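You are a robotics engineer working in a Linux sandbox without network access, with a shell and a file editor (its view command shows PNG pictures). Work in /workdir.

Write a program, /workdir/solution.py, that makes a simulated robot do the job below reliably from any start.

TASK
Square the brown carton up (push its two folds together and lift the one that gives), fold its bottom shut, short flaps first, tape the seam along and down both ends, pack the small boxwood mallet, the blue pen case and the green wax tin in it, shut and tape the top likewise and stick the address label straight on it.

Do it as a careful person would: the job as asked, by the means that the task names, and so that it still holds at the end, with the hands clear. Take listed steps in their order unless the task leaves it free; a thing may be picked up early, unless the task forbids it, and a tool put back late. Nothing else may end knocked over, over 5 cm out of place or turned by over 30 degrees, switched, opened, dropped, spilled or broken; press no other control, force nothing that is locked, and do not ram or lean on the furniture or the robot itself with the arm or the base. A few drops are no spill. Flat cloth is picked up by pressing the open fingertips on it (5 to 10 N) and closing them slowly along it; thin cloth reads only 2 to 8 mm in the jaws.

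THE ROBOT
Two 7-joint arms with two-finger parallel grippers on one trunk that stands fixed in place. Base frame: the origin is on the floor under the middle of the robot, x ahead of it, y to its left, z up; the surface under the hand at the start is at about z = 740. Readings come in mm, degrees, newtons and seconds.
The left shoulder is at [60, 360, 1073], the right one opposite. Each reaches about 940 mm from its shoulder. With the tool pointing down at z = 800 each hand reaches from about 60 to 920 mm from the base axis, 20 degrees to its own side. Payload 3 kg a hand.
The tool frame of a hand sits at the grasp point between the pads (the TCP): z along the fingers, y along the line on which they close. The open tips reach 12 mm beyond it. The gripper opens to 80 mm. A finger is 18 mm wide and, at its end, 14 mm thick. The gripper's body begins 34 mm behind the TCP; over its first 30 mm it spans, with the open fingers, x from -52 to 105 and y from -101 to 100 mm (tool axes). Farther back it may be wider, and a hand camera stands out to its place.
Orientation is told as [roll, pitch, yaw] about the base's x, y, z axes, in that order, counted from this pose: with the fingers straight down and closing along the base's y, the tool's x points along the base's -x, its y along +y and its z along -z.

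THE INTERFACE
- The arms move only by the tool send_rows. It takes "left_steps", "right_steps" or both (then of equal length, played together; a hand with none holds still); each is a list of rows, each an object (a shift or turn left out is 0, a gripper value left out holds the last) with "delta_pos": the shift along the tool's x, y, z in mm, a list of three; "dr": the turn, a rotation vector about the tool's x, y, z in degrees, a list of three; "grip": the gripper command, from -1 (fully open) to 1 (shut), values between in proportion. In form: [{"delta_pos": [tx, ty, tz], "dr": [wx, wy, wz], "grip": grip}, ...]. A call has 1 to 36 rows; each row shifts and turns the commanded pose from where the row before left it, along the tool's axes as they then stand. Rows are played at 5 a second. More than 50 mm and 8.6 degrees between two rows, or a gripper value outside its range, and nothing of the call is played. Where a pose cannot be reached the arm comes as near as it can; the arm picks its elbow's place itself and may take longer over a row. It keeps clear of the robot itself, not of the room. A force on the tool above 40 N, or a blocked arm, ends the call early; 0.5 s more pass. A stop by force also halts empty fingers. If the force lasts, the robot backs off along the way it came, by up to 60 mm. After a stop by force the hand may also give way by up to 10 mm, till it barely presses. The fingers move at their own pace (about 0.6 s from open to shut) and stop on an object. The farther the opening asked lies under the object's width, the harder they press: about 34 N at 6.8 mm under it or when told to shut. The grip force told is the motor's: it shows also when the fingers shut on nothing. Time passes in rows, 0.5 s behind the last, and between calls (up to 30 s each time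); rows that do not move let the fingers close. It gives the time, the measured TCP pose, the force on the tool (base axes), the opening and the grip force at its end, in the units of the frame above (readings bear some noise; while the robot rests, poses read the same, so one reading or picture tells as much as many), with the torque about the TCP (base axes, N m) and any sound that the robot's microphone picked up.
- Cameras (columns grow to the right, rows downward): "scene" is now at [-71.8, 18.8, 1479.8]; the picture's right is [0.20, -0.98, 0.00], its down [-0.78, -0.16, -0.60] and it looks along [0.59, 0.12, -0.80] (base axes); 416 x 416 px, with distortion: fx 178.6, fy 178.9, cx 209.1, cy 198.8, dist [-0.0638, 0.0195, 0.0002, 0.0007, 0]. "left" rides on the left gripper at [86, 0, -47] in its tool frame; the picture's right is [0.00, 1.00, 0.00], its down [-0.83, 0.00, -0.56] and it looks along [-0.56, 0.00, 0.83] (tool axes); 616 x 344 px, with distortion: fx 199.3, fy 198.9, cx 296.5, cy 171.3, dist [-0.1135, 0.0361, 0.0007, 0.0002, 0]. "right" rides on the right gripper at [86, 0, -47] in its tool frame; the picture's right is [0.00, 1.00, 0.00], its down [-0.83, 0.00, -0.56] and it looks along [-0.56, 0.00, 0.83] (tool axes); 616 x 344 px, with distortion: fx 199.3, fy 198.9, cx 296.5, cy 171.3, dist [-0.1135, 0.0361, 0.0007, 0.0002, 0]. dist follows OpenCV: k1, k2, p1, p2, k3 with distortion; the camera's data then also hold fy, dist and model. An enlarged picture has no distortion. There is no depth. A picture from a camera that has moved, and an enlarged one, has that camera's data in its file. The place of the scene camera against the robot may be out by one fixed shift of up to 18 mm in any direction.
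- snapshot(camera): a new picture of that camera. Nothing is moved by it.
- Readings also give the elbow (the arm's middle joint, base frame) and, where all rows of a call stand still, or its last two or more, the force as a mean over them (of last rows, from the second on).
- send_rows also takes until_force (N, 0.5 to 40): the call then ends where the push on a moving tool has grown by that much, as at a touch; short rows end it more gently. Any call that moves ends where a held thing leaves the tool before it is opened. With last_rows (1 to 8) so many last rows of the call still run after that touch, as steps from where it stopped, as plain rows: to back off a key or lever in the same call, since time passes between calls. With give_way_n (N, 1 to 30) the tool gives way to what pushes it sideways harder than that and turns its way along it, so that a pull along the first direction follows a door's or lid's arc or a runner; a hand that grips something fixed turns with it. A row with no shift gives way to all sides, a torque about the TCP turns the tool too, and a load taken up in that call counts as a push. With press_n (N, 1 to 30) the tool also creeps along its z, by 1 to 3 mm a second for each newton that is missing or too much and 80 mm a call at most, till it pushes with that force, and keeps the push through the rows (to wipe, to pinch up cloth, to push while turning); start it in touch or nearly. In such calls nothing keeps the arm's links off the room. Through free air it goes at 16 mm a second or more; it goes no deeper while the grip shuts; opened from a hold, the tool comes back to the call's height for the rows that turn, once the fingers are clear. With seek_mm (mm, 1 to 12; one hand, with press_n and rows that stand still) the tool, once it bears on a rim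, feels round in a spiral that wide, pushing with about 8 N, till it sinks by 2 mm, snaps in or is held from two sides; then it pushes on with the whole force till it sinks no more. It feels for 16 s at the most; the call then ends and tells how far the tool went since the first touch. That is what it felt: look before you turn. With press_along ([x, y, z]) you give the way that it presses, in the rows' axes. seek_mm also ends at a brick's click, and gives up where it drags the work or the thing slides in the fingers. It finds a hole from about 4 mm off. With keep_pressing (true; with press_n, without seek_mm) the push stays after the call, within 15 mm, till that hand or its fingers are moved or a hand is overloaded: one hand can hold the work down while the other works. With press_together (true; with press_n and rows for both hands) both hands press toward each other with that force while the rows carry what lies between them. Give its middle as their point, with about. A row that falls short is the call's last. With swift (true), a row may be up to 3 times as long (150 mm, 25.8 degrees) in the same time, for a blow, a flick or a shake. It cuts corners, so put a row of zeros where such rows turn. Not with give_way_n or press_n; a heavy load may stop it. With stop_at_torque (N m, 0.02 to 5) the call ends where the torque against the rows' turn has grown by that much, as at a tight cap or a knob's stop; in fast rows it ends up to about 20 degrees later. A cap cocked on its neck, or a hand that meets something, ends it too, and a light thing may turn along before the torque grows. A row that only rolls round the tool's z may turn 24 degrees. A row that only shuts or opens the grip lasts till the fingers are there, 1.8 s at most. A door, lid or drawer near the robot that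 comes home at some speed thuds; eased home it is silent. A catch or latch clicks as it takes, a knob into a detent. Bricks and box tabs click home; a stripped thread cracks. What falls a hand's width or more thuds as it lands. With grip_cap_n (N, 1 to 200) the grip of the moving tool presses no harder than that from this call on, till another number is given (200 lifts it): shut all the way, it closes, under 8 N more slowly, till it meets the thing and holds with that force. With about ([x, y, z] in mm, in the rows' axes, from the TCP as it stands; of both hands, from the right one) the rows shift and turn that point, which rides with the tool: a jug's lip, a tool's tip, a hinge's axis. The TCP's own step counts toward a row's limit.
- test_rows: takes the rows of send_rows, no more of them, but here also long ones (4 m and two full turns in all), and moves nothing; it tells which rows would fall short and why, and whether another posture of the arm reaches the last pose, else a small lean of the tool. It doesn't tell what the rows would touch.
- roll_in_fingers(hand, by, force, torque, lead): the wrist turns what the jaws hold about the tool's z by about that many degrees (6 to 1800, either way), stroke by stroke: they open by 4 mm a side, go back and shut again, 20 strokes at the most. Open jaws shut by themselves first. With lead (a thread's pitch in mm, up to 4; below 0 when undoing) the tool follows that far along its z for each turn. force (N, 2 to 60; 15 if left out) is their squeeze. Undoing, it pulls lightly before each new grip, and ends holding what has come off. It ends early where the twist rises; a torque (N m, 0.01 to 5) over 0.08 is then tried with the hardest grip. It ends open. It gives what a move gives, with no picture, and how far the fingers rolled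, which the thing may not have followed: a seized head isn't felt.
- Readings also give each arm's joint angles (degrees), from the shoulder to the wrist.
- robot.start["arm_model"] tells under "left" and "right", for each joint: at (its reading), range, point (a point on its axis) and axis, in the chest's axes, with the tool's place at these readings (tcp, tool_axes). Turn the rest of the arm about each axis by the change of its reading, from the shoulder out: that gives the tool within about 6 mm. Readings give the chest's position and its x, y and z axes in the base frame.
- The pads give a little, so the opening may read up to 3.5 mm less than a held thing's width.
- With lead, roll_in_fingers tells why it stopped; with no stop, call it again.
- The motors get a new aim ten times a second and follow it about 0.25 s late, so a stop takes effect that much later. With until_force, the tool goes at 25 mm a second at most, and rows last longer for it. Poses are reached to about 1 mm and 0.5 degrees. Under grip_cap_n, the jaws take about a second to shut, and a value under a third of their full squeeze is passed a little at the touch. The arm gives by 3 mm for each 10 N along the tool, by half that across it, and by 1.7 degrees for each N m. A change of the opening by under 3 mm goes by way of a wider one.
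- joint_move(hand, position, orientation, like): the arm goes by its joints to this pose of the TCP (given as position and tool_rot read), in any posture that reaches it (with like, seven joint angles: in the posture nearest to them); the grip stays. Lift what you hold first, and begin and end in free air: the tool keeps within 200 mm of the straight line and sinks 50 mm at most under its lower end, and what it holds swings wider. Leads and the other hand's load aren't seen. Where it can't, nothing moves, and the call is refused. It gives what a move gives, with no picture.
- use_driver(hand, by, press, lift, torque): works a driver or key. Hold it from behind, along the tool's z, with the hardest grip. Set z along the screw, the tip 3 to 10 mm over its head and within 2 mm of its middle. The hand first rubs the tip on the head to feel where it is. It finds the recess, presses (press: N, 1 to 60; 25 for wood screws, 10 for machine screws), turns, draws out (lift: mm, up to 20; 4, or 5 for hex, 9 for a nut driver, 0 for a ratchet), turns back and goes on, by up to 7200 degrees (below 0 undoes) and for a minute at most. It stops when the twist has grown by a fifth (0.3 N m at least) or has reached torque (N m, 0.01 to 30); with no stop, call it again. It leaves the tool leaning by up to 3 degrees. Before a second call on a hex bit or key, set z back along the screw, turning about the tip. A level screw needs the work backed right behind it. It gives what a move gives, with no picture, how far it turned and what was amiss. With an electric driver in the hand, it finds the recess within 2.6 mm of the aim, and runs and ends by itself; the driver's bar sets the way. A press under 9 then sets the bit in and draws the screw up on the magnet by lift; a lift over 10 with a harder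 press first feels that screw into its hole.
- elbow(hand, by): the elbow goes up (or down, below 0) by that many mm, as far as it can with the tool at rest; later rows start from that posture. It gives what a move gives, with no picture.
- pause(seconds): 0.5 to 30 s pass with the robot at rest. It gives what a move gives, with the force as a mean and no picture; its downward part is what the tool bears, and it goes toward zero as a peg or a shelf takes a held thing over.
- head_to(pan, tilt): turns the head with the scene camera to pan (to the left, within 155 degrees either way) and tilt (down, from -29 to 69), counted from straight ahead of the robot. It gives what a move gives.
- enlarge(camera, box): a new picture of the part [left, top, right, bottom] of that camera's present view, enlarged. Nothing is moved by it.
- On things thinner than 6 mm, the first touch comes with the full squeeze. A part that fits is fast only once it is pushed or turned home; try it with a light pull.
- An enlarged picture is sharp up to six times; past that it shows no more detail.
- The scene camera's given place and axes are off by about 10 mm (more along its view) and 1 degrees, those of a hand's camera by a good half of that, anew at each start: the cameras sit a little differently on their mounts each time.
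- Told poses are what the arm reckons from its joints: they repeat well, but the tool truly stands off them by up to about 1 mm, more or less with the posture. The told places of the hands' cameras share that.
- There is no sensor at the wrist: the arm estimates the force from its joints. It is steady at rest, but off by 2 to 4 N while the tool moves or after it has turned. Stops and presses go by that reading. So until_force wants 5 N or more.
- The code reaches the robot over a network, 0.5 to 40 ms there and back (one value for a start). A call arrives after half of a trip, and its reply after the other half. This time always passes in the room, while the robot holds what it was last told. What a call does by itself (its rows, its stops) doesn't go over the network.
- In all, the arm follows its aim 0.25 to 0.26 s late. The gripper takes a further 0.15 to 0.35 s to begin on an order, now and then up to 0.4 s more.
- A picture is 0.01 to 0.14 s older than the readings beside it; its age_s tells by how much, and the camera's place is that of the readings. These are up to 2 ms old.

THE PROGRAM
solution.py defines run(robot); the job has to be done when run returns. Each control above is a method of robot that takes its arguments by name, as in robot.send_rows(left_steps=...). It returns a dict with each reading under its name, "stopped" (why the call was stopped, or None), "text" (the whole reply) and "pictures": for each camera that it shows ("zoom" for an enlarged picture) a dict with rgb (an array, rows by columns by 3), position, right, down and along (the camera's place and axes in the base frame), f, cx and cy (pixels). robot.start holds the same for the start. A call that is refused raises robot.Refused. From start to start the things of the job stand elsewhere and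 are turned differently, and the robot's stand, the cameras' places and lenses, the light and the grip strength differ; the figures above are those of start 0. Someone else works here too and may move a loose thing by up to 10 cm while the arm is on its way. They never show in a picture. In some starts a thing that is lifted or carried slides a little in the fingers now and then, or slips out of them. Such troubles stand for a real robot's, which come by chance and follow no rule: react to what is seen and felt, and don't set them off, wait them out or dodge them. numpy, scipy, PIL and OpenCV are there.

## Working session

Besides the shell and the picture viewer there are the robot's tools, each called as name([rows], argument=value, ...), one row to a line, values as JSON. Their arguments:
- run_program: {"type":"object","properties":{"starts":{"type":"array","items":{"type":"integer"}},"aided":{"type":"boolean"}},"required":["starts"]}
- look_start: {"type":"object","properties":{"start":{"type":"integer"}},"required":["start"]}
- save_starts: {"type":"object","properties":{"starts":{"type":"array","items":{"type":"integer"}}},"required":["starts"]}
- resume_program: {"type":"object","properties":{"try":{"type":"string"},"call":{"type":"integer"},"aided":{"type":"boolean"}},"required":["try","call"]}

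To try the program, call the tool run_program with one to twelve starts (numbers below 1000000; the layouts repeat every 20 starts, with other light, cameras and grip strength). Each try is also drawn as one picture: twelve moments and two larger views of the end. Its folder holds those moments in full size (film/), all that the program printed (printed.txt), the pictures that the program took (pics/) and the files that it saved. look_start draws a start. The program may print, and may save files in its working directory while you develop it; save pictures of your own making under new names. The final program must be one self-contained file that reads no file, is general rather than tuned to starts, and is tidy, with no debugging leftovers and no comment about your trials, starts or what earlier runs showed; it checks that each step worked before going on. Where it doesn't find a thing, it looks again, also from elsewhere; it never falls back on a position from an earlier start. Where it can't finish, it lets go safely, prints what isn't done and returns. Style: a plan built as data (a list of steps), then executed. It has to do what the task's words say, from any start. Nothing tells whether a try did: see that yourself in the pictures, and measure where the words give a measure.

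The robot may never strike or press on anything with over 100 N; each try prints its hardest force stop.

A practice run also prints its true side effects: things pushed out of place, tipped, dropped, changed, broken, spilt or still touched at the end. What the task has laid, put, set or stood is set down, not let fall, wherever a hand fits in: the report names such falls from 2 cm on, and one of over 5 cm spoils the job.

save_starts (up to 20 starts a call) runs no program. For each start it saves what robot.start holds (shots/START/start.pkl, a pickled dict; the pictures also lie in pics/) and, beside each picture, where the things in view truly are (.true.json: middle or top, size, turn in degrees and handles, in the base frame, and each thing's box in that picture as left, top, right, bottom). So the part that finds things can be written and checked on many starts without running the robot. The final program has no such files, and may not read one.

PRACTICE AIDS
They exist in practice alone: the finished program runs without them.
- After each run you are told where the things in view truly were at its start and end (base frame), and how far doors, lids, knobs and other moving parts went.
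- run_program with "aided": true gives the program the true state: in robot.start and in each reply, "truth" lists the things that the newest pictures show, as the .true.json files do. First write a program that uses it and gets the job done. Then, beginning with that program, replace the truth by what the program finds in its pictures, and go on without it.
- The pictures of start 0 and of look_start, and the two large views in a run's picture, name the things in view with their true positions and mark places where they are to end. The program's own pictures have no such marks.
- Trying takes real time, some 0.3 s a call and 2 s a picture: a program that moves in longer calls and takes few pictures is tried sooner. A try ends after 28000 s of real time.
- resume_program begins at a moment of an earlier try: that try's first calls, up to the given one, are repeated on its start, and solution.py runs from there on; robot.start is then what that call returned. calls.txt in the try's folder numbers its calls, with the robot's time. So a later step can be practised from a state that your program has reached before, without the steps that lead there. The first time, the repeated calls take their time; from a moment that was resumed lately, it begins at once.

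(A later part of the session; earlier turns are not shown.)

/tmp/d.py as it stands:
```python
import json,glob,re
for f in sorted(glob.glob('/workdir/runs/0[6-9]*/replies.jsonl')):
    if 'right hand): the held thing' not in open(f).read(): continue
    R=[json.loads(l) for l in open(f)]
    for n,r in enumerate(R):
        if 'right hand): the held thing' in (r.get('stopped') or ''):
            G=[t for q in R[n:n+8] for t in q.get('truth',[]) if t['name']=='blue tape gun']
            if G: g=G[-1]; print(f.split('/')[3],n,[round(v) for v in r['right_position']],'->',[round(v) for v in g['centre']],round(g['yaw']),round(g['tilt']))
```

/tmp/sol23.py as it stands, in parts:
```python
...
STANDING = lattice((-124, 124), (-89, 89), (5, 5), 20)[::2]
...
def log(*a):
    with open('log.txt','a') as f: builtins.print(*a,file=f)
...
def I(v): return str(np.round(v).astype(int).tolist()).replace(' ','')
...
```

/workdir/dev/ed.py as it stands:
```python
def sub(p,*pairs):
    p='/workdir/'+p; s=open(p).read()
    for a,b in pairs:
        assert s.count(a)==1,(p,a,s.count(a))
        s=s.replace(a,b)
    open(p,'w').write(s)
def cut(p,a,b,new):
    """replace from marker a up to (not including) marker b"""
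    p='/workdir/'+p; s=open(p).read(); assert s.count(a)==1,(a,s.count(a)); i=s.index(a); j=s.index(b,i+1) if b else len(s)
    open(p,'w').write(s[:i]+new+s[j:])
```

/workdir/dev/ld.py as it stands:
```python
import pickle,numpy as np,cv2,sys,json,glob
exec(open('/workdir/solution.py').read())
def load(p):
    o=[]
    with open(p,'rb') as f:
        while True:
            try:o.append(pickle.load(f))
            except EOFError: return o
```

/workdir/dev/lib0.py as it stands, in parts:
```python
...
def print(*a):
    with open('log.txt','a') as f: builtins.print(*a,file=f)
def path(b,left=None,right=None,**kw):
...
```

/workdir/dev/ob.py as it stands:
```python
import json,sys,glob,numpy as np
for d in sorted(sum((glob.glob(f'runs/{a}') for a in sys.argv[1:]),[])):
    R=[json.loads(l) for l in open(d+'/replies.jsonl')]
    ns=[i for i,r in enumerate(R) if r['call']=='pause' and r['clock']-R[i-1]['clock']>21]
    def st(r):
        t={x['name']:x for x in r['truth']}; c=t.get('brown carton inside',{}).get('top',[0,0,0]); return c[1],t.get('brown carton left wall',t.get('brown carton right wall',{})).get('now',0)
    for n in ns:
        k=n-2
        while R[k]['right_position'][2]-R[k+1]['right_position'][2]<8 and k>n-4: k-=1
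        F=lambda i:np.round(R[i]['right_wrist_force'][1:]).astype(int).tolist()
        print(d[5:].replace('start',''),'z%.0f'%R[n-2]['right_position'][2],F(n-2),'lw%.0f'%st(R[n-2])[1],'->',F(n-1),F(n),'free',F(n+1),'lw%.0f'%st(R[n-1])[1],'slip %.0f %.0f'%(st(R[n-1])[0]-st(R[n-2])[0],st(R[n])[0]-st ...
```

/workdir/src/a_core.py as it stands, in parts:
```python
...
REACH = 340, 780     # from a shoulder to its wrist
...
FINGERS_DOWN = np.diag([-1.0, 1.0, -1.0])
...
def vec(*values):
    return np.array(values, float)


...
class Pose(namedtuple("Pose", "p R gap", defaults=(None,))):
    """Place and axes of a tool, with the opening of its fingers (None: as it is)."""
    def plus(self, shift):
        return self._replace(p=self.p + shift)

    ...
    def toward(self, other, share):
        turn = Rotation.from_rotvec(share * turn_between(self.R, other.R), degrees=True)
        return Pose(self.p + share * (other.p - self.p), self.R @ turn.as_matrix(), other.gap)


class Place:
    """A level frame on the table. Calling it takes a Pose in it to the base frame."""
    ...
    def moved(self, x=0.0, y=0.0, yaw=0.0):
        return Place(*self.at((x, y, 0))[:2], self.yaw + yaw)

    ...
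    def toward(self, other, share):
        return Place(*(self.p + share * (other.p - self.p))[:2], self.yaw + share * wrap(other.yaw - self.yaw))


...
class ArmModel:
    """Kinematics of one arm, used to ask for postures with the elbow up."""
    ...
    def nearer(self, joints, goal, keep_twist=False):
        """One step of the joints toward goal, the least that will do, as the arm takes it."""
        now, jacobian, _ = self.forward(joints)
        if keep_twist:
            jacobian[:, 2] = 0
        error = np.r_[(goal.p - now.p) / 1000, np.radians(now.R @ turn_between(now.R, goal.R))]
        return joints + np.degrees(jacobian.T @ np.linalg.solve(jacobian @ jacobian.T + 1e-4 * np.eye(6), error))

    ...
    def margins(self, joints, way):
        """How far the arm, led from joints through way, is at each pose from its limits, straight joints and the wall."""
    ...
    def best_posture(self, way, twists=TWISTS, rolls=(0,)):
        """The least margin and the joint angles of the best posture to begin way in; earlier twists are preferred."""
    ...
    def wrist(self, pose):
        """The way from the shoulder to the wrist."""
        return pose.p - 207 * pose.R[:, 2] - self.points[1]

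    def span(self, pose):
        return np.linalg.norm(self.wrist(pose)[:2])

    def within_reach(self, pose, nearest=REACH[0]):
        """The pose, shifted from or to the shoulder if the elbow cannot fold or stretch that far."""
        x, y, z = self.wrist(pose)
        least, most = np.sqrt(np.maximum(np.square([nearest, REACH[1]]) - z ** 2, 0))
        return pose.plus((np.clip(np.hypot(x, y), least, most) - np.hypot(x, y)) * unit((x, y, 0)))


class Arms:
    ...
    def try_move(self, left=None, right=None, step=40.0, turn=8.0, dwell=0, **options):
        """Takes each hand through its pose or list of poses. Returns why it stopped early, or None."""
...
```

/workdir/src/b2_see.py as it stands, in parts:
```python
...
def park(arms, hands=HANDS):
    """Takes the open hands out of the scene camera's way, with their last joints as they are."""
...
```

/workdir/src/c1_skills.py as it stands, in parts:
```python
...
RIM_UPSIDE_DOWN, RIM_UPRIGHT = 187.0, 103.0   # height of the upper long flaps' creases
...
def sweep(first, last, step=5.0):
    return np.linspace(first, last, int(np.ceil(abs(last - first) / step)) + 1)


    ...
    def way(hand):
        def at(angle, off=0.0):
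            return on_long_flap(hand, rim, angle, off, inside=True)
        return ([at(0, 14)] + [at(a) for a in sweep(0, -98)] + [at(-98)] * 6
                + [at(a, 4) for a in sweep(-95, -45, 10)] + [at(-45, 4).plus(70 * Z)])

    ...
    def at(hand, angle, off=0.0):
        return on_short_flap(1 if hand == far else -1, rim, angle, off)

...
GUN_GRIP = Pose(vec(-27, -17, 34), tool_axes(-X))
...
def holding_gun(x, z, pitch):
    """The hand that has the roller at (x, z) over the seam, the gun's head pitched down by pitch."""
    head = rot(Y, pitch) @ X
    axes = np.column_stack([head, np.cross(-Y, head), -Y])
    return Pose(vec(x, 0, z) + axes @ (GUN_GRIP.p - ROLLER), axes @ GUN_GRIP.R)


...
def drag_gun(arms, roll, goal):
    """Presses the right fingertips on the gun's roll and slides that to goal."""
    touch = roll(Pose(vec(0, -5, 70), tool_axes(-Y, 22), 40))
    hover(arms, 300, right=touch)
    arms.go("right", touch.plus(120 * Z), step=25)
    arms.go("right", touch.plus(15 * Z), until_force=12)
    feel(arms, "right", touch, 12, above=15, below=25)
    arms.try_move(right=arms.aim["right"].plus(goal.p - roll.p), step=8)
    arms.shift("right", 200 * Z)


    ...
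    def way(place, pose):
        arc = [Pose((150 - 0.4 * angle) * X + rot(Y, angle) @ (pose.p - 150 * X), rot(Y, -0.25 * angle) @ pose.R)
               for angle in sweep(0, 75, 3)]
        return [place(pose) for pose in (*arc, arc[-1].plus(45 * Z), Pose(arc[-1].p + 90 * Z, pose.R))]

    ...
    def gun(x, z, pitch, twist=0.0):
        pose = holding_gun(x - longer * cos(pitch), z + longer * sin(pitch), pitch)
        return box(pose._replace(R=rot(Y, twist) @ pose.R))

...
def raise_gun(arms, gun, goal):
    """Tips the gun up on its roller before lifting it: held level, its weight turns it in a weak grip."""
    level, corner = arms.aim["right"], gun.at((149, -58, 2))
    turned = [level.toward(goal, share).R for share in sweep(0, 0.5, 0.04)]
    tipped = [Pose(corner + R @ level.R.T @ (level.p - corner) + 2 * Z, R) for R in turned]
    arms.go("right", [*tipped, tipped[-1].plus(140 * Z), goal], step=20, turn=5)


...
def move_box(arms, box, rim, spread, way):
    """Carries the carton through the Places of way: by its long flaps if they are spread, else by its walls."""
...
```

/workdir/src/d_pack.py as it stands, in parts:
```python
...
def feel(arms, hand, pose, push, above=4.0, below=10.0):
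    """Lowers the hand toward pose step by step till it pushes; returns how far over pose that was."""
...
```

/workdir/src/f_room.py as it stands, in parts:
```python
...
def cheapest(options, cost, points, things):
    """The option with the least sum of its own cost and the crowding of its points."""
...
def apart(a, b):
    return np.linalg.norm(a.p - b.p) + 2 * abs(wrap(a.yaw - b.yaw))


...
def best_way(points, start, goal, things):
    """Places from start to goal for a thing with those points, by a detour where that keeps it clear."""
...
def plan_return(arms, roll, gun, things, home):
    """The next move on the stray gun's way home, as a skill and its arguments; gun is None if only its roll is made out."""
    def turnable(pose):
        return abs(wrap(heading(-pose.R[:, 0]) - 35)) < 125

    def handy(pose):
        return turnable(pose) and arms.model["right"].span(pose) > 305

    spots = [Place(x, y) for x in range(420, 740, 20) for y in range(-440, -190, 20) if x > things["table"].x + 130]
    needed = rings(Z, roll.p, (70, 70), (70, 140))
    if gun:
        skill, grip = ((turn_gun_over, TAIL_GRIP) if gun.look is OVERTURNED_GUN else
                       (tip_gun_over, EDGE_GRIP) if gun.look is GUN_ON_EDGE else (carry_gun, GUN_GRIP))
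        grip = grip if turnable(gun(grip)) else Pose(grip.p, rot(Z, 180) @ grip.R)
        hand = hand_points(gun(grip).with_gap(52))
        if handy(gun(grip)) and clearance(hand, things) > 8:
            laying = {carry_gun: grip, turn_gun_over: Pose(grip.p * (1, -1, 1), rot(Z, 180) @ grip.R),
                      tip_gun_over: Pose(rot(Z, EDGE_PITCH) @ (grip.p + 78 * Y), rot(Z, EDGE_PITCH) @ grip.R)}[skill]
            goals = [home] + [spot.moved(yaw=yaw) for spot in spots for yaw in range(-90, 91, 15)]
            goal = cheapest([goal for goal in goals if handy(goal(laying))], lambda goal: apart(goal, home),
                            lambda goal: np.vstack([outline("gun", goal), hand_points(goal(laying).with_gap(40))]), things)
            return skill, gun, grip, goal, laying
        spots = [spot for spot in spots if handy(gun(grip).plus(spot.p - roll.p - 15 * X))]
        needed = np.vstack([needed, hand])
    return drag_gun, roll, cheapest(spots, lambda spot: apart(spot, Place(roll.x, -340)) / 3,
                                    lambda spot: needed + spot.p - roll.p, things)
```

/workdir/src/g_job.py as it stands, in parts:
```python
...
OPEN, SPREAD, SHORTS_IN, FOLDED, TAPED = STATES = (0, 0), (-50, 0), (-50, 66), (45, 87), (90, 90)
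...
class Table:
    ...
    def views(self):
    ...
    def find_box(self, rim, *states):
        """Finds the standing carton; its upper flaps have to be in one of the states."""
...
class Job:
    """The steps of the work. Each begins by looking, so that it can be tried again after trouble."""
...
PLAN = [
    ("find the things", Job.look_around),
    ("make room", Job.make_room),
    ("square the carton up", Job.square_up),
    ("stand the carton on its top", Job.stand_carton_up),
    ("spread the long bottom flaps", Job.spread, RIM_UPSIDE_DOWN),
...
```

```bash
cd /workdir; dev/f 093_start61 170 | grep -m1 -B12 -A22 "^FAIL" | sed 's/ lF\[[-0-9,]*\]//'; echo; dev/f 093_start79 150| grep -B3 -A14 "^FAIL tape the top.*left the tool"| sed 's/ lF\[[-0-9,]*\]//'; python3 /tmp/d.py | grep 093; python3 dev/ob.py '093_*'
```

```text
  tape [[0.41, 0.63, 0.43, 0.42, 0.46], [-0.02, 0.19, 0.0, -0.02, -0.0]]
  seen gun (710,-429,10) 0.97 moved [-0.0,-0.0,0.0] err ?
  confirm taped card [0.7,0.6,0.3] 0.59
146 press_flaps t302 l[513,-80,944] F[1,1,13] g61 C[585,6,876]y179t90 
149 take_gun t308 r[670,-453,828] F[1,0,1] g52 
  confirm blue [1.0,1.5,-0.6] 0.59
151 take_gun t311 r[670,-453,772] F[0,1,1] g26 
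152 take_gun t313 r[685,-450,772] F[1,0,-1] g26 
153 take_gun t315 r[690,-449,772] F[-1,0,-2] g22 IN[-28,17,3] 
154 grasp t316 r[691,-449,772] F[0,-2,0] g22 
156 raise_gun t321 r[761,-414,981] F[4,-2,-4] g22 
157 tape_seam t322 l[513,-80,951] F[2,3,5] g62 r[760,-413,996] F[1,-2,-1] g22 
FAIL tape the bottom Failed('the left hand fell 46 mm short') ['tape:1935', 'tape_seam:1080']
158 let_go t324 l[513,-80,954] F[2,2,6] g79 r[760,-414,996] F[1,-2,2] g42 C[585,6,876]y180t90 heard: thud
159 let_go t325 l[510,-79,963] F[4,2,3] g80 r[759,-415,1001] F[1,-2,2] g42 C[584,7,876]y179t90 
  roll [816,-232,795] 0.0014
  stray
  return drag_gun (816,-232,0) (720,-340,0)
168 drag_gun t343 r[816,-236,932] F[-4,-1,-1] g40 
169 drag_gun t348 r[817,-237,826] F[0,-1,0] g40 
186 drag_gun t371 r[724,-345,812] F[3,1,14] g40 
187 drag_gun t373 r[720,-345,1002] F[1,1,-2] g40 
  roll [720,-330,795] 0.0044
  stray (769,-298,-86) 0.50 17
  return drag_gun (720,-330,0) (720,-340,0)
193 drag_gun t382 r[720,-335,930] F[1,0,-1] g40 
194 drag_gun t387 r[720,-335,826] F[0,-1,1] g40 
208 drag_gun t402 r[722,-345,813] F[-2,2,12] g40 
209 drag_gun t404 r[719,-345,1007] F[-1,0,0] g40 
  roll [726,-336,795] 0.0046
  stray (772,-304,-86) 0.50 17
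  return drag_gun (726,-336,0) (720,-340,0)
215 drag_gun t413 r[726,-340,930] F[0,0,1] g40 
216 drag_gun t418 r[726,-340,825] F[-1,1,2] g40 
231 drag_gun t434 r[723,-345,812] F[3,2,13] g41 

498 run_tape t930 r[347,-107,957] F[1,2,-5] g24 
499 tape_seam t931 l[578,-10,912] F[0,2,4] g80 r[347,-107,1081] F[2,1,-5] g24 
500 tape_seam t937 r[539,-356,1024] F[0,0,0] g0 C[555,13,792]y7t90 heard: thud / stopped in row 25 (right hand): the held thing left the tool; the com
FAIL tape the top Failed('stopped in row 25 (right hand): the held thing left the tool; the commanded pose is now the measured one') ['tape:1935', 'ta
501 let_go t938 l[579,-10,912] F[1,0,4] g80 r[540,-356,1025] F[0,1,0] g20 
502 let_go t940 l[576,4,958] F[0,0,4] g80 r[550,-368,1067] F[1,2,-1] g20 
  roll [713,-212,795] 0.0072
  stray (709,-260,-117) 0.45 17 (810,-102,72) 0.49 17
  return drag_gun (713,-212,0) (600,-340,0)
512 drag_gun t957 r[714,-217,931] F[4,2,-1] g40 
513 drag_gun t960 r[715,-218,878] F[-1,-1,1] g40 stopped in row 2 (right hand): the force on the tool changed by as much as was asked; the commanded p
FAIL tape the top Failed("stopped in row 2 (right hand): the force on the tool changed by as much as was asked; the commanded pose now lies on the row
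514 let_go t962 l[420,350,1120] F[0,0,1] g80 r[715,-218,878] F[-1,0,1] g60 
515 let_go t964 l[419,350,1170] F[0,1,0] g80 r[715,-228,925] F[-2,1,-1] g60 
  roll [709,-215,795] 0.0075
  stray (706,-263,-115) 0.46 17 (801,-102,74) 0.49 17
  return drag_gun (709,-215,0) (600,-340,0)
522 drag_gun t973 r[709,-220,930] F[-2,1,1] g40 
093_start79 211 [549, -284, 1153] -> [680, -274, 769] 141 0
093_start79 499 [539, -356, 1024] -> [670, -231, 814] -69 143
093_60 z891 [1, 7] lw95 -> [0, 8] [2, 6] free [4, 2] lw135 slip 12 1 end94
093_61 z890 [1, 5] lw96 -> [0, -2] [1, -2] free [3, -2] lw135 slip 16 0 end94
093_63 z890 [1, 13] lw97 -> [-1, 6] [0, 6] free [1, 4] lw135 slip 19 0 end94
093_64 z889 [0, 11] lw97 -> [-4, 8] [-4, 8] free [-1, 2] lw135 slip 16 1 end94
093_65 z890 [-1, 10] lw96 -> [-2, 4] [-2, 5] free [-1, 2] lw135 slip 13 1 end94
093_66 z890 [0, 4] lw96 -> [0, 1] [1, 0] free [2, -4] lw135 slip 15 0 end94
093_68 z889 [-3, 10] lw97 -> [-2, 4] [-2, 3] free [-1, 2] lw135 slip 18 0 end94
093_70 z889 [0, 4] lw98 -> [1, 0] [2, -1] free [2, -1] lw135 slip 20 1 end94
093_72 z890 [-3, 6] lw95 -> [-3, -1] [-3, -2] free [-1, -3] lw135 slip 12 0 end94
093_75 z890 [0, 7] lw96 -> [-2, 4] [-1, 3] free [0, 0] lw135 slip 15 1 end94
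093_77 z889 [-1, 8] lw97 -> [-4, 1] [-3, 0] free [1, -3] lw135 slip 18 0 end94
093_79 z890 [2, 12] lw96 -> [-1, 5] [-1, 5] free [3, 1] lw135 slip 14 0 end94
```

```bash
cd /workdir; cat > /tmp/h.py <<'E'
exec(open('/workdir/dev/ld.py').read())
ims=[]
for d,k in (('093_start61',3),('093_start61',-1),('093_start79',-1)):
    V=[v for v in load(f'/workdir/runs/{d}/views.pkl') if v['fn'][0]=='find_stray_gun']
    print(d,len(V),V[k]['truth'].get('blue tape gun'))
    ims.append(cv2.resize(V[k]['picture']['rgb'][...,::-1],(440,440)))
cv2.imwrite('/workdir/view/g.png',np.hstack(ims))
E
python3 /tmp/h.py; python3 - <<'E'
import json
last=None
for n,l in enumerate(open('/workdir/runs/093_start79/replies.jsonl')):
    for t in json.loads(l).get('truth',[]):
        if t['name']=='leaflet' and (last is None or abs(t['centre'][0]-last)>4): print(n,t['centre'],t['yaw']); last=t['centre'][0]
E
```

```text
093_start61 28 None
093_start61 28 None
093_start79 10 {'name': 'blue tape gun', 'centre': [664.0, -244.0, 811.0], 'size': [307.0, 125.0, 58.0], 'yaw': -63.0, 'tilt': 146, 'foot_top_z': [697.0, 925.0], 'handles': [[641.0, -165.0, 858.0]]}
14 [857.0, -205.0, 873.0] -93.0
222 [915.0, -214.0, 873.0] -85.0
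```

View /workdir/view/g.png

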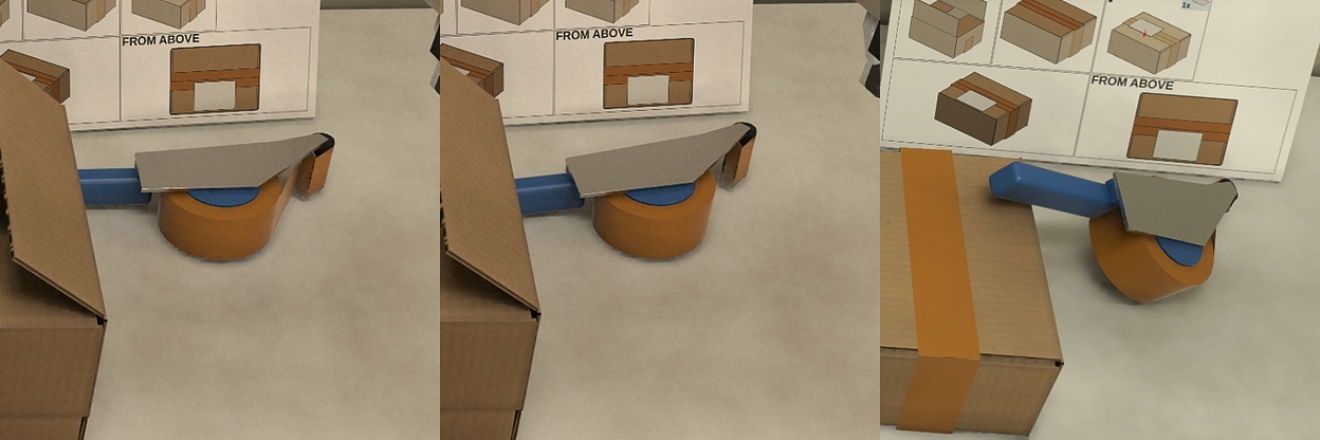

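```bash
cd /workdir; cat > /tmp/p.py <<'E'
import sys; sys.path.insert(0,'/workdir/dev')
from ed import sub
sub('src/c1_skills.py',
('''    arms.go("right", touch.plus(15 * Z), until_force=12)
    feel(arms, "right", touch, 12, above=15, below=25)
    arms.try_move(right=arms.aim["right"].plus(goal.p - roll.p), step=8)
''','''    if arms.try_move(right=touch.plus(-25 * Z), step=4.1, until_force=10):
        arms.try_move(right=[arms.aim["right"]] * 5 + [arms.aim["right"].plus(goal.p - roll.p)], step=8, press_n=12,
                      press_along=(-Z @ touch.R).tolist())
'''),
('''    level, corner = arms.aim["right"], gun.at((149, -58, 2))
    turned = [level.toward(goal, share).R for share in sweep(0, 0.5, 0.04)]
    tipped = [Pose(corner + R @ level.R.T @ (level.p - corner) + 2 * Z, R) for R in turned]
    arms.go("right", [*tipped, tipped[-1].plus(140 * Z), goal], step=20, turn=5)
''','''    model, level, corner = arms.model["right"], arms.aim["right"], gun.at((149, -58, 2))
    turned = [level.toward(goal, share).R for share in sweep(0, 0.5, 0.04)]
    tipped = [Pose(corner + R @ level.R.T @ (level.p - corner) + 2 * Z, R) for R in turned]
    tipped = [level] + [pose for pose in tipped if model.span(pose) < REACH[1] - 30]
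    lifted = [model.within_reach(tipped[-1].plus(140 * Z).toward(goal, share)) for share in sweep(0, 1, 0.2)]
    arms.go("right", tipped + lifted, step=20, turn=5)
'''))
sub('src/f_room.py',
('''    spots = [Place(x, y) for x in range(420, 740, 20) for y in range(-440, -190, 20) if x > things["table"].x + 130]
''','''    spots = [Place(x, y) for x in range(420, 740, 20) for y in range(-440, -190, 20) if x > things["table"].x + 130]
    best = Place(roll.x, -340 if gun else -420)
'''),
('''    return drag_gun, roll, cheapest(spots, lambda spot: apart(spot, Place(roll.x, -340)) / 3,
''','''    return drag_gun, roll, cheapest([spot for spot in spots if apart(spot, roll) > 50], lambda spot: apart(spot, best) / 3,
'''))
E
python3 /tmp/p.py; : > /tmp/e.py; dev/mk /tmp/e.py; sed -n '/^def apart/,/^def /p;/^def cheapest/,/^def /p' src/f_room.py
cat > /tmp/h.py <<'E'
exec(open('/workdir/dev/ld.py').read())
S=pickle.load(open('/workdir/shots/1/start.pkl','rb'))
m=ArmModel(S['arm_model']['right'],np.array(S['chest position']),np.array(S['chest axes']))
R=[json.loads(l) for l in open('/workdir/runs/093_start61/replies.jsonl')]
for n in (155,156):
    r=R[n]; p=Pose(vec(*r['right_position']),Rotation.from_euler('xyz',r['right_tool_rot'],degrees=True).as_matrix()@FINGERS_DOWN)
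    print(r['right_joint angles'],np.linalg.norm(m.wrist(p)),r['tail'][:300])
print(m.range)
class A:
    model={'right':m}
    def go(s,h,way,**k):
        w=[a.toward(b,t) for a,b in zip(way,way[1:]) for t in np.linspace(0,1,2+int(np.linalg.norm(a.p-b.p)/25))[1:]]
        j=m.best_posture(way[:1])[1]; g=m.margins(j,w); J=[]
        for p in w: j=m.nearer(m.nearer(j,p),p); J.append(j)
        print(len(way),round(g.min()),I(J[g.argmin()]),round(max(np.linalg.norm(m.wrist(p)) for p in w)))
for g,b in (((710,-427,10),(579,-80,0)),((696,-427,12),(566,0,0)),((660,-398,22),(570,0,0)),((780,-470,10),(570,0,0)),((740,-420,-20),(570,0,0)),((420,-350,25),(480,50,0))):
    a=A(); a.aim={'right':Place(*g)(GUN_GRIP)}; raise_gun(a,Place(*g),Place(*b)(holding_gun(155,160,80).plus(-150*Y)))
E
python3 /tmp/h.py
```

```text
def cheapest(options, cost, points, things):
    """The option with the least sum of its own cost and the crowding of its points."""
    best, least = None, np.inf
    for option in sorted(options, key=cost):
        if cost(option) >= least:
            break
        total = cost(option) + crowding(points(option), things)
        if total < least:
            best, least = option, total
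    if best is None or clearance(points(best), without(things, *ITEMS)) < -5:
        raise Failed("there is no room to work in")
    return best


def apart(a, b):
def apart(a, b):
    return np.linalg.norm(a.p - b.p) + 2 * abs(wrap(a.yaw - b.yaw))


def along(way, points):
[-17.7, 70.5, 8.5, 23.8, 30.4, 115.4, 20.2] 792.8286693576962 : [-1.5, 45.2]
[-19.4, 67.8, 13.7, 27.0, 26.2, 114.4, 21.0] 792.6803017532166 : [-1.5, 45.2]
[[-164.  164.]
 [ -99.   99.]
 [-164.  164.]
 [   6.  174.]
 [-164.  164.]
 [ -33.  179.]
 [-209.  119.]]
17 25 [-18,47,10,60,29,102,14] 760
18 29 [-18,45,10,64,28,101,12] 754
21 27 [-6,35,0,118,0,27,-28] 746
11 20 [-14,51,9,55,24,99,11] 773
16 32 [-19,43,11,67,21,89,24] 755
21 15 [-59,21,41,158,-66,15,20] 581
```

```bash
cd /workdir; dev/resume 093_start79 'FAIL tape the top' 'label'
```

```text
call 500
```

resume_program(try="093_start79", call=500, aided=true)

```text
start 79: the program ran to its end; ended at 1093 s after 76 calls; force stops 0; side effects: none; picture: runs/094_start79/film.png
truly, at the start (base frame, mm): brown carton middle [520.0, 6.0, 742.0], turned -72.0 degrees; small boxwood mallet middle [388.0, 268.0, 765.0], turned 6.0 degrees; brown carton inside top [478.0, -8.0, 828.0], turned -72.0 degrees; blue pen case middle [602.0, 282.0, 752.0], turned -88.0 degrees; green wax tin middle [509.0, 263.0, 752.0], turned 42.0 degrees; address label middle [696.0, 108.0, 815.0], turned -89.0 degrees; brown carton back wall middle [574.0, -155.0, 752.0], turned to 178.0 degrees (shut 90.0, open 0.0); brown carton back bottom flap middle [484.0, -184.0, 752.0], turned to 0.0 degrees (shut 90.0, open 0.0); brown carton back top flap middle [663.0, -126.0, 752.0], turned to 0.0 degrees (shut 90.0, open 0.0); brown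 carton left wall middle [509.0, 40.0, 749.0], turned to 2.0 degrees (shut 90.0, open 0.0); brown carton front bottom flap middle [431.0, -23.0, 742.0], turned to 0.0 degrees (shut 90.0, open 0.0); brown carton left bottom flap middle [424.0, 11.0, 749.0], turned to 0.0 degrees (shut 90.0, open 0.0); brown carton front top flap middle [609.0, 36.0, 742.0], turned to 0.0 degrees (shut 90.0, open 0.0); brown carton left top flap middle [595.0, 68.0, 749.0], turned to 0.0 degrees (shut 90.0, open 0.0); label feeder middle [722.0, 108.0, 777.0], turned -89.0 degrees; leaflet middle [857.0, -205.0, 873.0], turned -93.0 degrees
truly, at the end (base frame, mm): brown carton middle [553.0, 13.0, 792.0], turned 7.0 degrees; small boxwood mallet middle [545.0, -29.0, 778.0], turned -83.0 degrees; brown carton inside top [564.0, -73.0, 748.0], turned 7.0 degrees; blue pen case middle [579.0, -63.0, 756.0], turned -83.0 degrees; green wax tin middle [580.0, -85.0, 779.0], turned 99.0 degrees; address label middle [564.0, -30.0, 845.0], turned -83.0 degrees; brown carton back top flap middle [570.0, -116.0, 843.0], turned to 89.9 degrees (shut 90.0, open 0.0); brown carton left top flap middle [486.0, -83.0, 839.0], turned to 89.9 degrees (shut 90.0, open 0.0); blue tape gun middle [568.0, -407.0, 769.0], turned 12.0 degrees; brown carton back wall middle [575.0, -159.0, 792.0], turned to 90.1 degrees (shut 90.0, open 0.0); brown carton left wall middle [443.0, -88.0, 792.0], turned to 89.9 degrees (shut 90.0, open 0.0); brown carton front top flap middle [559.0, -29.0, 843.0], turned to 90.1 degrees (shut 90.0, open 0.0)
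truly, parts that move: brown carton back wall turns from 90 (shut) to 0 (open) degrees: 178 at the start, 45 to 178 on the way, 90.1 at the end; brown carton back bottom flap turns from 90 (shut) to 0 (open) degrees: 0 at the start, -49.7 to 90.3 on the way, 90 at the end; brown carton back top flap turns from 90 (shut) to 0 (open) degrees: 0 at the start, -50.3 to 90.3 on the way, 89.9 at the end; brown carton left wall turns from 90 (shut) to 0 (open) degrees: 2 at the start, 2 to 135 on the way, 89.9 at the end; brown carton front bottom flap turns from 90 (shut) to 0 (open) degrees: 0 at the start, -49.5 to 90.3 on the way, 90 at the end; brown carton left bottom flap turns from 90 (shut) to 0 (open) degrees: 0 at the start, 0 to 107 on the way, 89.7 at the end; brown carton front top flap turns from 90 (shut) to 0 (open) degrees: 0 at the start, -55.8 to 90.3 on the way, 90.1 at the end; brown carton left top flap turns from 90 (shut) to 0 (open) degrees: 0 at the start, 0 to 106.9 on the way, 89.9 at the end
```

```bash
cd /workdir; dev/f 094_start79 130 | grep -A32 -m1 "  roll"
```

```text
  roll [713,-212,795] 0.0074
  stray (709,-260,-117) 0.45 17 (810,-102,72) 0.50 17
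  return drag_gun (713,-212,0) (600,-420,0)
513 drag_gun t958 r[714,-216,932] F[2,2,0] g40 
514 drag_gun t962 r[713,-216,878] F[0,0,0] g40 stopped in row 16 (right hand): the force on the tool changed by as much as was ask
515 drag_gun t970 r[602,-424,812] F[3,4,13] g41 
516 drag_gun t971 r[603,-424,1005] F[0,0,-3] g40 
  roll [594,-426,795] 0.0097
  stray (470,-243,142) 0.58 17 (593,-379,-37) 0.86 17
  return turn_gun_over (593,-379,-37) (552,-412,12)
522 turn_gun_ove t979 r[496,-283,805] F[0,1,-2] g52 
  confirm blue [2.2,-3.9,-1.0] 0.12
524 turn_gun_ove t981 r[495,-283,761] F[1,3,-2] g52 
525 grasp t983 r[495,-283,761] F[2,2,-2] g22 
526 turn_gun_ove t990 r[663,-408,1102] F[2,2,-7] g22 
529 turn_gun_ove t1002 r[428,-454,764] F[-4,0,4] g22 
530 turn_gun_ove t1005 r[427,-455,765] F[-2,-1,0] g40 
531 turn_gun_ove t1006 r[427,-455,803] F[0,1,-1] g40 
  roll [580,-380,795] 0.0713
  stray (566,-406,12) 0.97 11 (632,-371,-168) 0.51 11 (575,-439,12) 0.62 17 (392,-444,-168) 0.59 17
  states 0.47 0.30 0.35 0.79 0.89 (90, 90) 0.00
  seen box (565,-73,7) 0.89 moved [-1.5,1.2,-0.0] err [-0.3,0.1,0.0]
  tape [[1.16, 1.17, 1.17, 1.17, 0.94], [0.73, 0.72, 0.73, 0.73, 0.49]]
== stick the label on
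  states 0.46 0.30 0.35 0.79 0.89 (90, 90) 0.00
  seen box (565,-73,7) 0.89 moved [0.2,0.0,-0.0] err [-0.1,0.1,-0.0]
  label [-0.5,5.9,0.6] 0.26
  seen feeder (695,108,1) 0.95 moved [-0.0,-0.0,-0.0] err [-1.3,0.2,-0.3]
542 take_label t1018 l[614,108,869] F[0,1,3] g35 
543 take_label t1019 l[615,108,824] F[-1,0,2] g35 
544 take_label t1021 l[643,108,823] F[0,2,2] g35 
545 take_label t1022 l[642,108,824] F[-1,2,2] g20 
546 take_label t1023 l[643,108,828] F[0,0,1] g9 
```

```bash
cd /workdir; cp -r src dev/bak_11; cat > /tmp/t_move.py <<'E'
def shove(job,rim,states,*by):
    t=job.table; box=t.find_box(rim,*states); goal=box.moved(*by); log('  SHOVE',box,goal)
    move_box(job.arms,box,rim,t.state in (SPREAD,SHORTS_IN),best_way(STANDING,box,goal,t.things)); park(job.arms)
R_=RIM_UPSIDE_DOWN
PLAN[:]=[('shove',shove,R_,[SPREAD],-70,-50,-12),PLAN[0],('shove',shove,R_,[SHORTS_IN],20,70,15),PLAN[1],('shove',shove,R_,[FOLDED],-85,30,-10),PLAN[2],('shove',shove,R_,[TAPED],30,-70,10),('back',Job.box_at_work,R_,TAPED)]
MAX_FAILS=3
E
dev/resume 093_start65 'fold the short bottom' 'tape the bottom' /tmp/t_move.py; sed -n '1,/^def plan_return/p' src/f_room.py
```

```text
call 121


# ---------------------------------------------------------------- choosing where to work

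def crowding(points, things):
    """The cost of having the points among the things; items can be moved away, the rest cannot."""
    in_the_way = sum(clearance(points, {name: things[name]}) < 8 for name in ITEMS if name in things)
    return 70 * in_the_way + max(0, 22 - clearance(points, without(things, *ITEMS))) ** 2


def cheapest(options, cost, points, things):
    """The option with the least sum of its own cost and the crowding of its points."""
    best, least = None, np.inf
    for option in sorted(options, key=cost):
        if cost(option) >= least:
            break
        total = cost(option) + crowding(points(option), things)
        if total < least:
            best, least = option, total
    if best is None or clearance(points(best), without(things, *ITEMS)) < -5:
        raise Failed("there is no room to work in")
    return best


def apart(a, b):
    return np.linalg.norm(a.p - b.p) + 2 * abs(wrap(a.yaw - b.yaw))


def along(way, points):
    return np.vstack([place.at(points) for place in way])


def best_way(points, start, goal, things):
    """Places from start to goal for a thing with those points, by a detour where that keeps it clear."""
    def way(by):
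        return [start.toward(by, share) for share in sweep(0, 0.8, 0.2)] + [by.toward(goal, share) for share in sweep(0, 1, 0.2)]

    middle = start.toward(goal, 0.5)
    detours = [Place(middle.x + x, middle.y + y, start.toward(goal, share).yaw)
               for x in range(-60, 61, 20) for y in range(-60, 61, 20) for share in (0, 0.5, 1)]
    return way(cheapest(detours, lambda by: apart(by, middle) / 2, lambda by: along(way(by)[1:], points), things))


Spots = namedtuple("Spots", "flat lying work packing needed")


def choose_spots(arms, things):
    """Where the carton is to be opened, squared and packed, and the points that this work needs free."""
    start, edge, things = things["flat carton"], things["table"].x, without(things, "flat carton")
    rim, wall = RIM_UPRIGHT, HALF_LENGTH + 2 * ROLLER_RADIUS

    packing = np.vstack([STANDING, lattice((-122, 122), (-175, 175), (88, 88), 20), lattice((-190, 190), (-30, 30), (40, 40), 20),
                         hands_at(on_short_flap(1, rim, 0, 18), holding_gun(wall + 4, rim - FAR_LEG, 80).with_gap(22),
                                  *(squeezing(hand, 106, 30, False, 25) for hand in HANDS))])
    spots = [Place(x, y, yaw) for x in range(470, 640, 10) for y in range(-140, 110, 10) for yaw in (0, 8) if x > edge + 145]
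    pitches = {spot: near_wall_pitch(arms, spot) for spot in spots}
    costs = {spot: apart(spot, Place(550, -10)) + 4 * max(0, spot.y - 30) + 4 * pitch
             + (10 - max(room_at_label(things["feeder"], grasp, spot) for grasp in LABEL_GRASPS[:2])) ** 2 / 6
             for spot, pitch in pitches.items() if pitch}
    work = cheapest(costs, costs.get, lambda spot: spot.at(packing), things)

    squaring = np.vstack([lattice((-137, 137), (-40, LEFT_FOLD + 15), (5, 5), 20),
                          vec(0, LEFT_FOLD + 10, 0) + lattice((-137, 137), (0, 0), (0, 170)) @ rot(X, OVERBEND - 90),
                          vec(TUBE / 2, 0, 0) + lattice((0, 0), (-40, LEFT_FOLD + 20), (0, 175)) @ rot(Y, -45),
                          hands_at(*(at_left_fold(angle) for angle in (40, 56, 64, 72)), at_left_fold(94, 8))])
    lying = cheapest([Place(x, y) for x in range(380, 640, 10) for y in range(-280, 20, 10) if x > edge + 120],
                     lambda spot: apart(spot, Place(490, work.y - 95)) / 2, lambda spot: spot.at(squaring), things)

    opening = np.vstack([FLAT, hands_at(*(at_fold(hand, FLAT_ANGLE, 12) for hand in HANDS))])
    spots = [lying.moved(x, y, yaw) for x in range(-120, 121, 20) for y in range(-30, 171, 10) for yaw in range(-20, 21, 10)]
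    holds = {hand: at_fold(hand, FLAT_ANGLE) for hand in HANDS}
    flat = cheapest([spot for spot in spots if spot.x > edge + 120 and min(arms.model[hand].span(spot(holds[hand])) for hand in HANDS) > 318],
                    lambda spot: apart(spot, lying) / 2, lambda spot: spot.at(opening), things)

    needed = [work.at(packing), lying.at(squaring), flat.at(opening), along(best_way(FLAT, start, flat, things)[1:], FLAT),
              along(best_way(STANDING, stood_up(lying), work, things), STANDING)]
    choose_spots.parts=needed  # DEV
    return Spots(flat, lying, work, needed[0], np.vstack(needed))


def is_ready(arms, name, things, spots, room=7):
    """Whether an item is out of the carton's way and can be seen and taken when its turn comes."""
    then = {**without(things, "flat carton", *list(ITEMS)[:list(ITEMS).index(name)]), "open carton": spots.work}
    points = outline(name, things[name])
    sight = np.vstack([points + share * (HEAD - points) for share in (0, 0.1, 0.2)])
    return (min(clearance(sight, without(then, *ITEMS)), clearance(spots.needed, {name: things[name]})) > room
            and best_hold(arms, name, then, room) is not None)


def plan_shift(arms, name, things, spots, room):
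    """How to bring an item to the nearest place where it is ready: carry or drag, the hand's pose and that place."""
    item, place, others = ITEMS[name], things[name], without(things, name)
    holds = item.holds + item.more_holds
    moves = [(x, y, turn) for x in range(-260, 261, 20) for y in range(-260, 401, 20)
             for turn in ((0,) if name == "tin" else range(-30, 31, 15))]
    goals = [place.moved(*move) for move in sorted(moves, key=lambda move: np.linalg.norm(move * vec(1, 1.5, 3)))]
    ready = [other for other in ITEMS if other in others and is_ready(arms, other, things, spots)]
    least = min(room - 12, clearance(outline(name, place), others) - 1)
    means = [(skill, lift, pose) for skill, lift, poses in ((carry, 35, holds), (carry_high, 105, holds), (drag, 0, item.touches))
             for pose in good_poses(arms, [place.moved(yaw=turn)(pose) for pose in poses for turn in item.turns], others, room - 11)[:2]]
    for (skill, lift, pose), goal in product(means, goals):
        points, way = outline(name, goal), [place.toward(goal, share) for share in sweep(0.2, 1, 0.2)]
        if (points[:, 0].min() > things["table"].x + 25 and clearance(points, others) > 15
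                and all(clearance(np.vstack([outline(name, at), hand_points(at(place.inside(pose)))]) + lift * Z, others) > least
                        for at in way)
                and is_ready(arms, name, {**things, name: goal}, spots, room)
                and all(is_ready(arms, other, {**things, name: goal}, spots) for other in ready)
                and good_poses(arms, [goal(place.inside(pose))], others, room - 11)
                and arms.model["left"].best_posture(whole_way(arms, place, pose, goal))[0] > 2):
            return skill, pose, goal
    return None


def first_shift(arms, names, things, spots):
    """The item to shift first, and how, on the way to having as many of the named ones ready as can be."""
    unready, plans = [name for name in names if not is_ready(arms, name, things, spots)], []
    for order in permutations(reversed(unready)):
        then, shifts, stuck = dict(things), [], 0
        for name in order:
            if not is_ready(arms, name, then, spots):
                shift = plan_shift(arms, name, then, spots, 16) or plan_shift(arms, name, then, spots, 9)
                if shift:
                    shifts.append((name, *shift))
                    then[name] = shift[-1]
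                stuck += shift is None
        plans.append((stuck, shifts[0] if shifts else None))
        if not stuck:
            break
    return min(plans, key=lambda plan: plan[0])[1]


def plan_return(arms, roll, gun, things, home):
```

```bash
cd /workdir; echo 'def far_look(*a): pass' >> /tmp/t_move.py; dev/resume 093_start65 'fold the short bottom' 'tape the bottom' /tmp/t_move.py
```

```text
call 121
```

resume_program(try="093_start65", call=121, aided=true)

```text
start 65: the program ran to its end; ended at 655 s after 211 calls; force stops 0; side effects: none; picture: runs/095_start65/film.png
truly, at the start (base frame, mm): brown carton middle [561.0, -48.0, 742.0], turned -106.0 degrees; small boxwood mallet middle [375.0, 287.0, 765.0], turned 3.0 degrees; brown carton inside top [519.0, -35.0, 828.0], turned -106.0 degrees; blue pen case middle [613.0, 202.0, 752.0], turned 44.0 degrees; green wax tin middle [481.0, 262.0, 752.0], turned 55.0 degrees; address label middle [742.0, 199.0, 815.0], turned -77.0 degrees; brown carton front top flap middle [651.0, -74.0, 742.0], turned to 0.0 degrees (shut 90.0, open 0.0); brown carton back wall middle [513.0, -211.0, 752.0], turned to 178.0 degrees (shut 90.0, open 0.0); brown carton left wall middle [571.0, -14.0, 749.0], turned to 2.0 degrees (shut 90.0, open 0.0); brown carton left top flap middle [658.0, -39.0, 749.0], turned to 0.0 degrees (shut 90.0, open 0.0); brown carton back top flap middle [603.0, -237.0, 752.0], turned to 0.0 degrees (shut 90.0, open 0.0); brown carton front bottom flap middle [471.0, -21.0, 742.0], turned to 0.0 degrees (shut 90.0, open 0.0); brown carton left bottom flap middle [485.0, 11.0, 749.0], turned to 0.0 degrees (shut 90.0, open 0.0); brown carton back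 bottom flap middle [423.0, -184.0, 752.0], turned to 0.0 degrees (shut 90.0, open 0.0); leaflet middle [856.0, -318.0, 873.0], turned -93.0 degrees; blue tape gun middle [544.0, -445.0, 769.0], turned 21.0 degrees
truly, at the end (base frame, mm): brown carton middle [547.0, 56.0, 876.0], turned -172.0 degrees; small boxwood mallet middle [375.0, 287.0, 765.0], turned 3.0 degrees; brown carton inside top [559.0, -30.0, 921.0], turned -172.0 degrees; blue pen case middle [603.0, 301.0, 752.0], turned 29.0 degrees; green wax tin middle [481.0, 262.0, 752.0], turned 55.0 degrees; address label middle [742.0, 199.0, 815.0], turned -77.0 degrees; brown carton back bottom flap middle [565.0, -73.0, 927.0], turned to 90.0 degrees (shut 90.0, open 0.0); brown carton back wall middle [571.0, -116.0, 876.0], turned to 90.1 degrees (shut 90.0, open 0.0); brown carton right bottom flap middle [481.0, -41.0, 923.0], turned to 89.9 degrees (shut 90.0, open 0.0); brown carton right wall middle [438.0, -47.0, 876.0], turned to 89.9 degrees (shut 90.0, open 0.0); blue tape gun middle [545.0, -444.0, 769.0], turned 25.0 degrees; brown carton front bottom flap middle [553.0, 14.0, 927.0], turned to 90.2 degrees (shut 90.0, open 0.0); brown carton back top flap middle [571.0, -115.0, 783.0], turned to 0.5 degrees (shut 90.0, open 0.0); brown carton left bottom flap middle [637.0, -18.0, 923.0], turned to 89.9 degrees (shut 90.0, open 0.0); brown carton right top flap middle [438.0, -47.0, 787.0], turned to 0.0 degrees (shut 90.0, open 0.0)
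truly, parts that move: brown carton front top flap turns from 90 (shut) to 0 (open) degrees: 0 at the start, 0 to 1.6 on the way, 0.4 at the end; brown carton back wall turns from 90 (shut) to 0 (open) degrees: 178 at the start, 45 to 178 on the way, 90.1 at the end; brown carton left wall turns from 90 (shut) to 0 (open) degrees: 2 at the start, 2 to 135 on the way, 89.9 at the end; brown carton left top flap turns from 90 (shut) to 0 (open) degrees: 0 at the start, 0 to 0 on the way, 0 at the end; brown carton back top flap turns from 90 (shut) to 0 (open) degrees: 0 at the start, -0.3 to 1.7 on the way, 0.5 at the end; brown carton front bottom flap turns from 90 (shut) to 0 (open) degrees: 0 at the start, -50.9 to 90.3 on the way, 90.2 at the end; brown carton left bottom flap turns from 90 (shut) to 0 (open) degrees: 0 at the start, 0 to 105.8 on the way, 89.9 at the end; brown carton back bottom flap turns from 90 (shut) to 0 (open) degrees: 0 at the start, -50.6 to 90.3 on the way, 90 at the end
```

```bash
cd /workdir; dev/f 095_start65 170 | grep "SHOVE\|move_box\|FAIL\|seen box\|==" | head -60
```

```text
== shove
  seen box (559,-37,7) 0.86 moved [0.0,-0.0,0.1] err [-4.8,-2.4,-0.7]
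  SHOVE (559,-37,7) (496,-96,-5)
130 move_box t227 l[535,144,1007] F[-4,1,1] g50 r[582,-219,1007] F[1,0,-1] g50 
131 move_box t232 l[540,103,973] F[-2,1,1] g3 r[578,-178,974] F[0,2,2] g3 C[552,51,877]y-172t90 
132 move_box t237 l[506,45,980] F[-3,0,1] g3 r[484,-237,980] F[-1,2,-1] g3 C[507,-8,884]y176t91 
133 move_box t238 l[507,46,973] F[-2,1,2] g3 r[485,-238,974] F[-2,2,2] g3 C[508,-8,877]y176t90 
134 move_box t242 l[506,46,973] F[-3,2,1] g50 r[485,-238,974] F[0,0,0] g50 C[508,-8,876]y176t90 
135 move_box t243 l[510,87,1007] F[-2,0,0] g50 r[481,-278,1007] F[0,0,0] g50 
== fold the short bottom flaps
  seen box (496,-95,-5) 0.76 moved [-63.4,-57.9,-12.2] err [-6.1,-0.8,-0.9]
144 move_box t257 l[510,88,1007] F[-3,2,2] g50 r[480,-278,1007] F[0,0,-1] g50 
145 move_box t262 l[507,47,973] F[-4,1,2] g3 r[484,-237,974] F[1,2,1] g3 
146 move_box t267 l[539,110,979] F[-3,-3,1] g3 r[580,-171,980] F[0,1,0] g3 C[552,58,883]y-172t90 
147 move_box t269 l[540,111,973] F[-2,-2,4] g3 r[580,-171,974] F[0,3,2] g3 C[553,57,876]y-172t90 
148 move_box t271 l[540,111,973] F[-2,-2,2] g50 r[580,-171,973] F[0,0,0] g50 C[552,57,876]y-171t90 
149 move_box t272 l[534,151,1006] F[-2,0,0] g50 r[586,-212,1008] F[0,1,1] g50 
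  seen box (561,-31,8) 0.85 moved [0.8,-0.6,-0.3] err [-4.7,-2.1,-1.3]
  seen box (562,-29,8) 0.84 moved [0.7,1.6,0.3] err [-2.0,-1.6,-0.9]
== shove
  seen box (562,-29,8) 0.84 moved [0.2,0.1,0.0] err [-1.9,-1.5,-0.9]
  SHOVE (562,-29,8) (572,43,23)
171 move_box t328 l[536,152,1007] F[-4,0,2] g50 r[588,-210,1007] F[0,1,0] g50 
172 move_box t333 l[542,111,973] F[-2,1,2] g3 r[581,-170,973] F[-1,0,0] g3 C[550,58,877]y-172t90 
173 move_box t338 l[515,173,981] F[-3,-1,1] g3 r[627,-87,980] F[-1,0,-1] g3 C[538,124,884]y-157t90 
174 move_box t339 l[516,173,974] F[-3,0,3] g3 r[627,-87,974] F[0,1,1] g3 C[538,124,878]y-157t90 
175 move_box t341 l[516,173,974] F[-3,0,2] g50 r[628,-88,973] F[0,0,0] g50 C[538,124,876]y-157t90 
176 move_box t343 l[500,211,1007] F[-3,0,0] g50 r[644,-125,1007] F[-1,0,0] g50 
== fold the long bottom flaps
  seen box (572,43,23) 0.82 moved [10.3,71.9,14.9] err [0.1,-1.5,0.0]
185 move_box t356 l[501,210,1008] F[-2,1,1] g50 r[644,-125,1006] F[0,0,0] g50 
186 move_box t361 l[516,173,974] F[-4,4,1] g3 r[628,-88,973] F[0,0,2] g3 C[538,124,877]y-157t90 
187 move_box t366 l[540,110,981] F[-2,2,2] g3 r[579,-170,980] F[-1,-1,-1] g3 C[548,58,885]y-172t91 
188 move_box t368 l[540,111,974] F[-2,0,3] g3 r[580,-171,973] F[1,-1,2] g3 C[548,57,878]y-172t90 
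189 move_box t370 l[540,110,974] F[-2,0,3] g50 r[580,-171,973] F[-1,0,0] g50 C[548,59,876]y-172t90 
190 move_box t371 l[535,151,1008] F[-2,-1,2] g50 r[586,-211,1007] F[0,0,0] g50 
  seen box (560,-28,8) 0.82 moved [-0.3,2.3,-0.4] err [-0.4,-1.0,-0.4]
  seen box (560,-25,7) 0.82 moved [0.6,2.8,-0.7] err [-0.7,-0.1,-1.1]
== shove
  seen box (560,-25,7) 0.82 moved [-0.1,-0.1,0.0] err [-0.8,-0.3,-1.1]
  SHOVE (560,-25,7) (472,-5,-3)
218 move_box t435 l[544,101,919] F[-6,0,4] g80 r[575,-152,920] F[-3,1,0] g80 
219 move_box t438 l[548,75,920] F[-8,11,4] g80 r[573,-127,920] F[-1,-10,0] g80 C[550,60,876]y-173t90 
220 move_box t442 l[478,95,926] F[-2,13,2] g80 r[468,-107,927] F[-2,-11,0] g80 C[477,81,883]y177t90 
221 move_box t444 l[477,95,920] F[-4,14,5] g80 r[468,-108,921] F[-3,-11,0] g80 C[477,80,877]y177t90 
222 move_box t446 l[478,100,920] F[-4,0,4] g80 r[466,-112,920] F[-3,2,0] g80 C[477,81,876]y177t90 
223 move_box t447 l[478,122,919] F[-5,0,3] g80 r[465,-132,920] F[-3,1,-1] g80 
== tape the bottom
  seen box (473,-6,-3) 0.87 moved [-87.4,19.0,-10.2] err [0.4,-0.6,-0.3]
233 move_box t465 l[480,120,919] F[-5,2,5] g80 r[465,-134,920] F[-2,2,2] g80 
234 move_box t468 l[480,95,919] F[-5,17,6] g80 r[468,-108,919] F[-3,-11,-1] g80 C[478,80,876]y177t90 
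235 move_box t472 l[547,70,926] F[-5,11,4] g80 r[575,-131,926] F[-2,-10,-1] g80 C[547,55,883]y-172t90 
236 move_box t474 l[547,69,920] F[-4,12,7] g80 r[575,-131,920] F[-1,-10,0] g80 C[548,55,877]y-172t90 
237 move_box t476 l[546,74,920] F[-4,0,5] g80 r[575,-135,920] F[-2,2,0] g80 C[547,55,876]y-172t90 
238 move_box t476 l[543,95,919] F[-3,0,4] g80 r[578,-156,920] F[-2,1,1] g80 
  seen box (559,-31,7) 0.88 moved [-1.0,-1.1,-0.7] err [-0.0,-0.4,-0.7]
  seen box (560,-32,8) 0.87 moved [1.4,-0.4,0.2] err [1.4,-0.8,-0.4]
== shove
  seen box (560,-31,8) 0.87 moved [-0.3,0.1,-0.0] err [1.1,-0.7,-0.4]
  SHOVE (560,-31,8) (599,-97,18)
```

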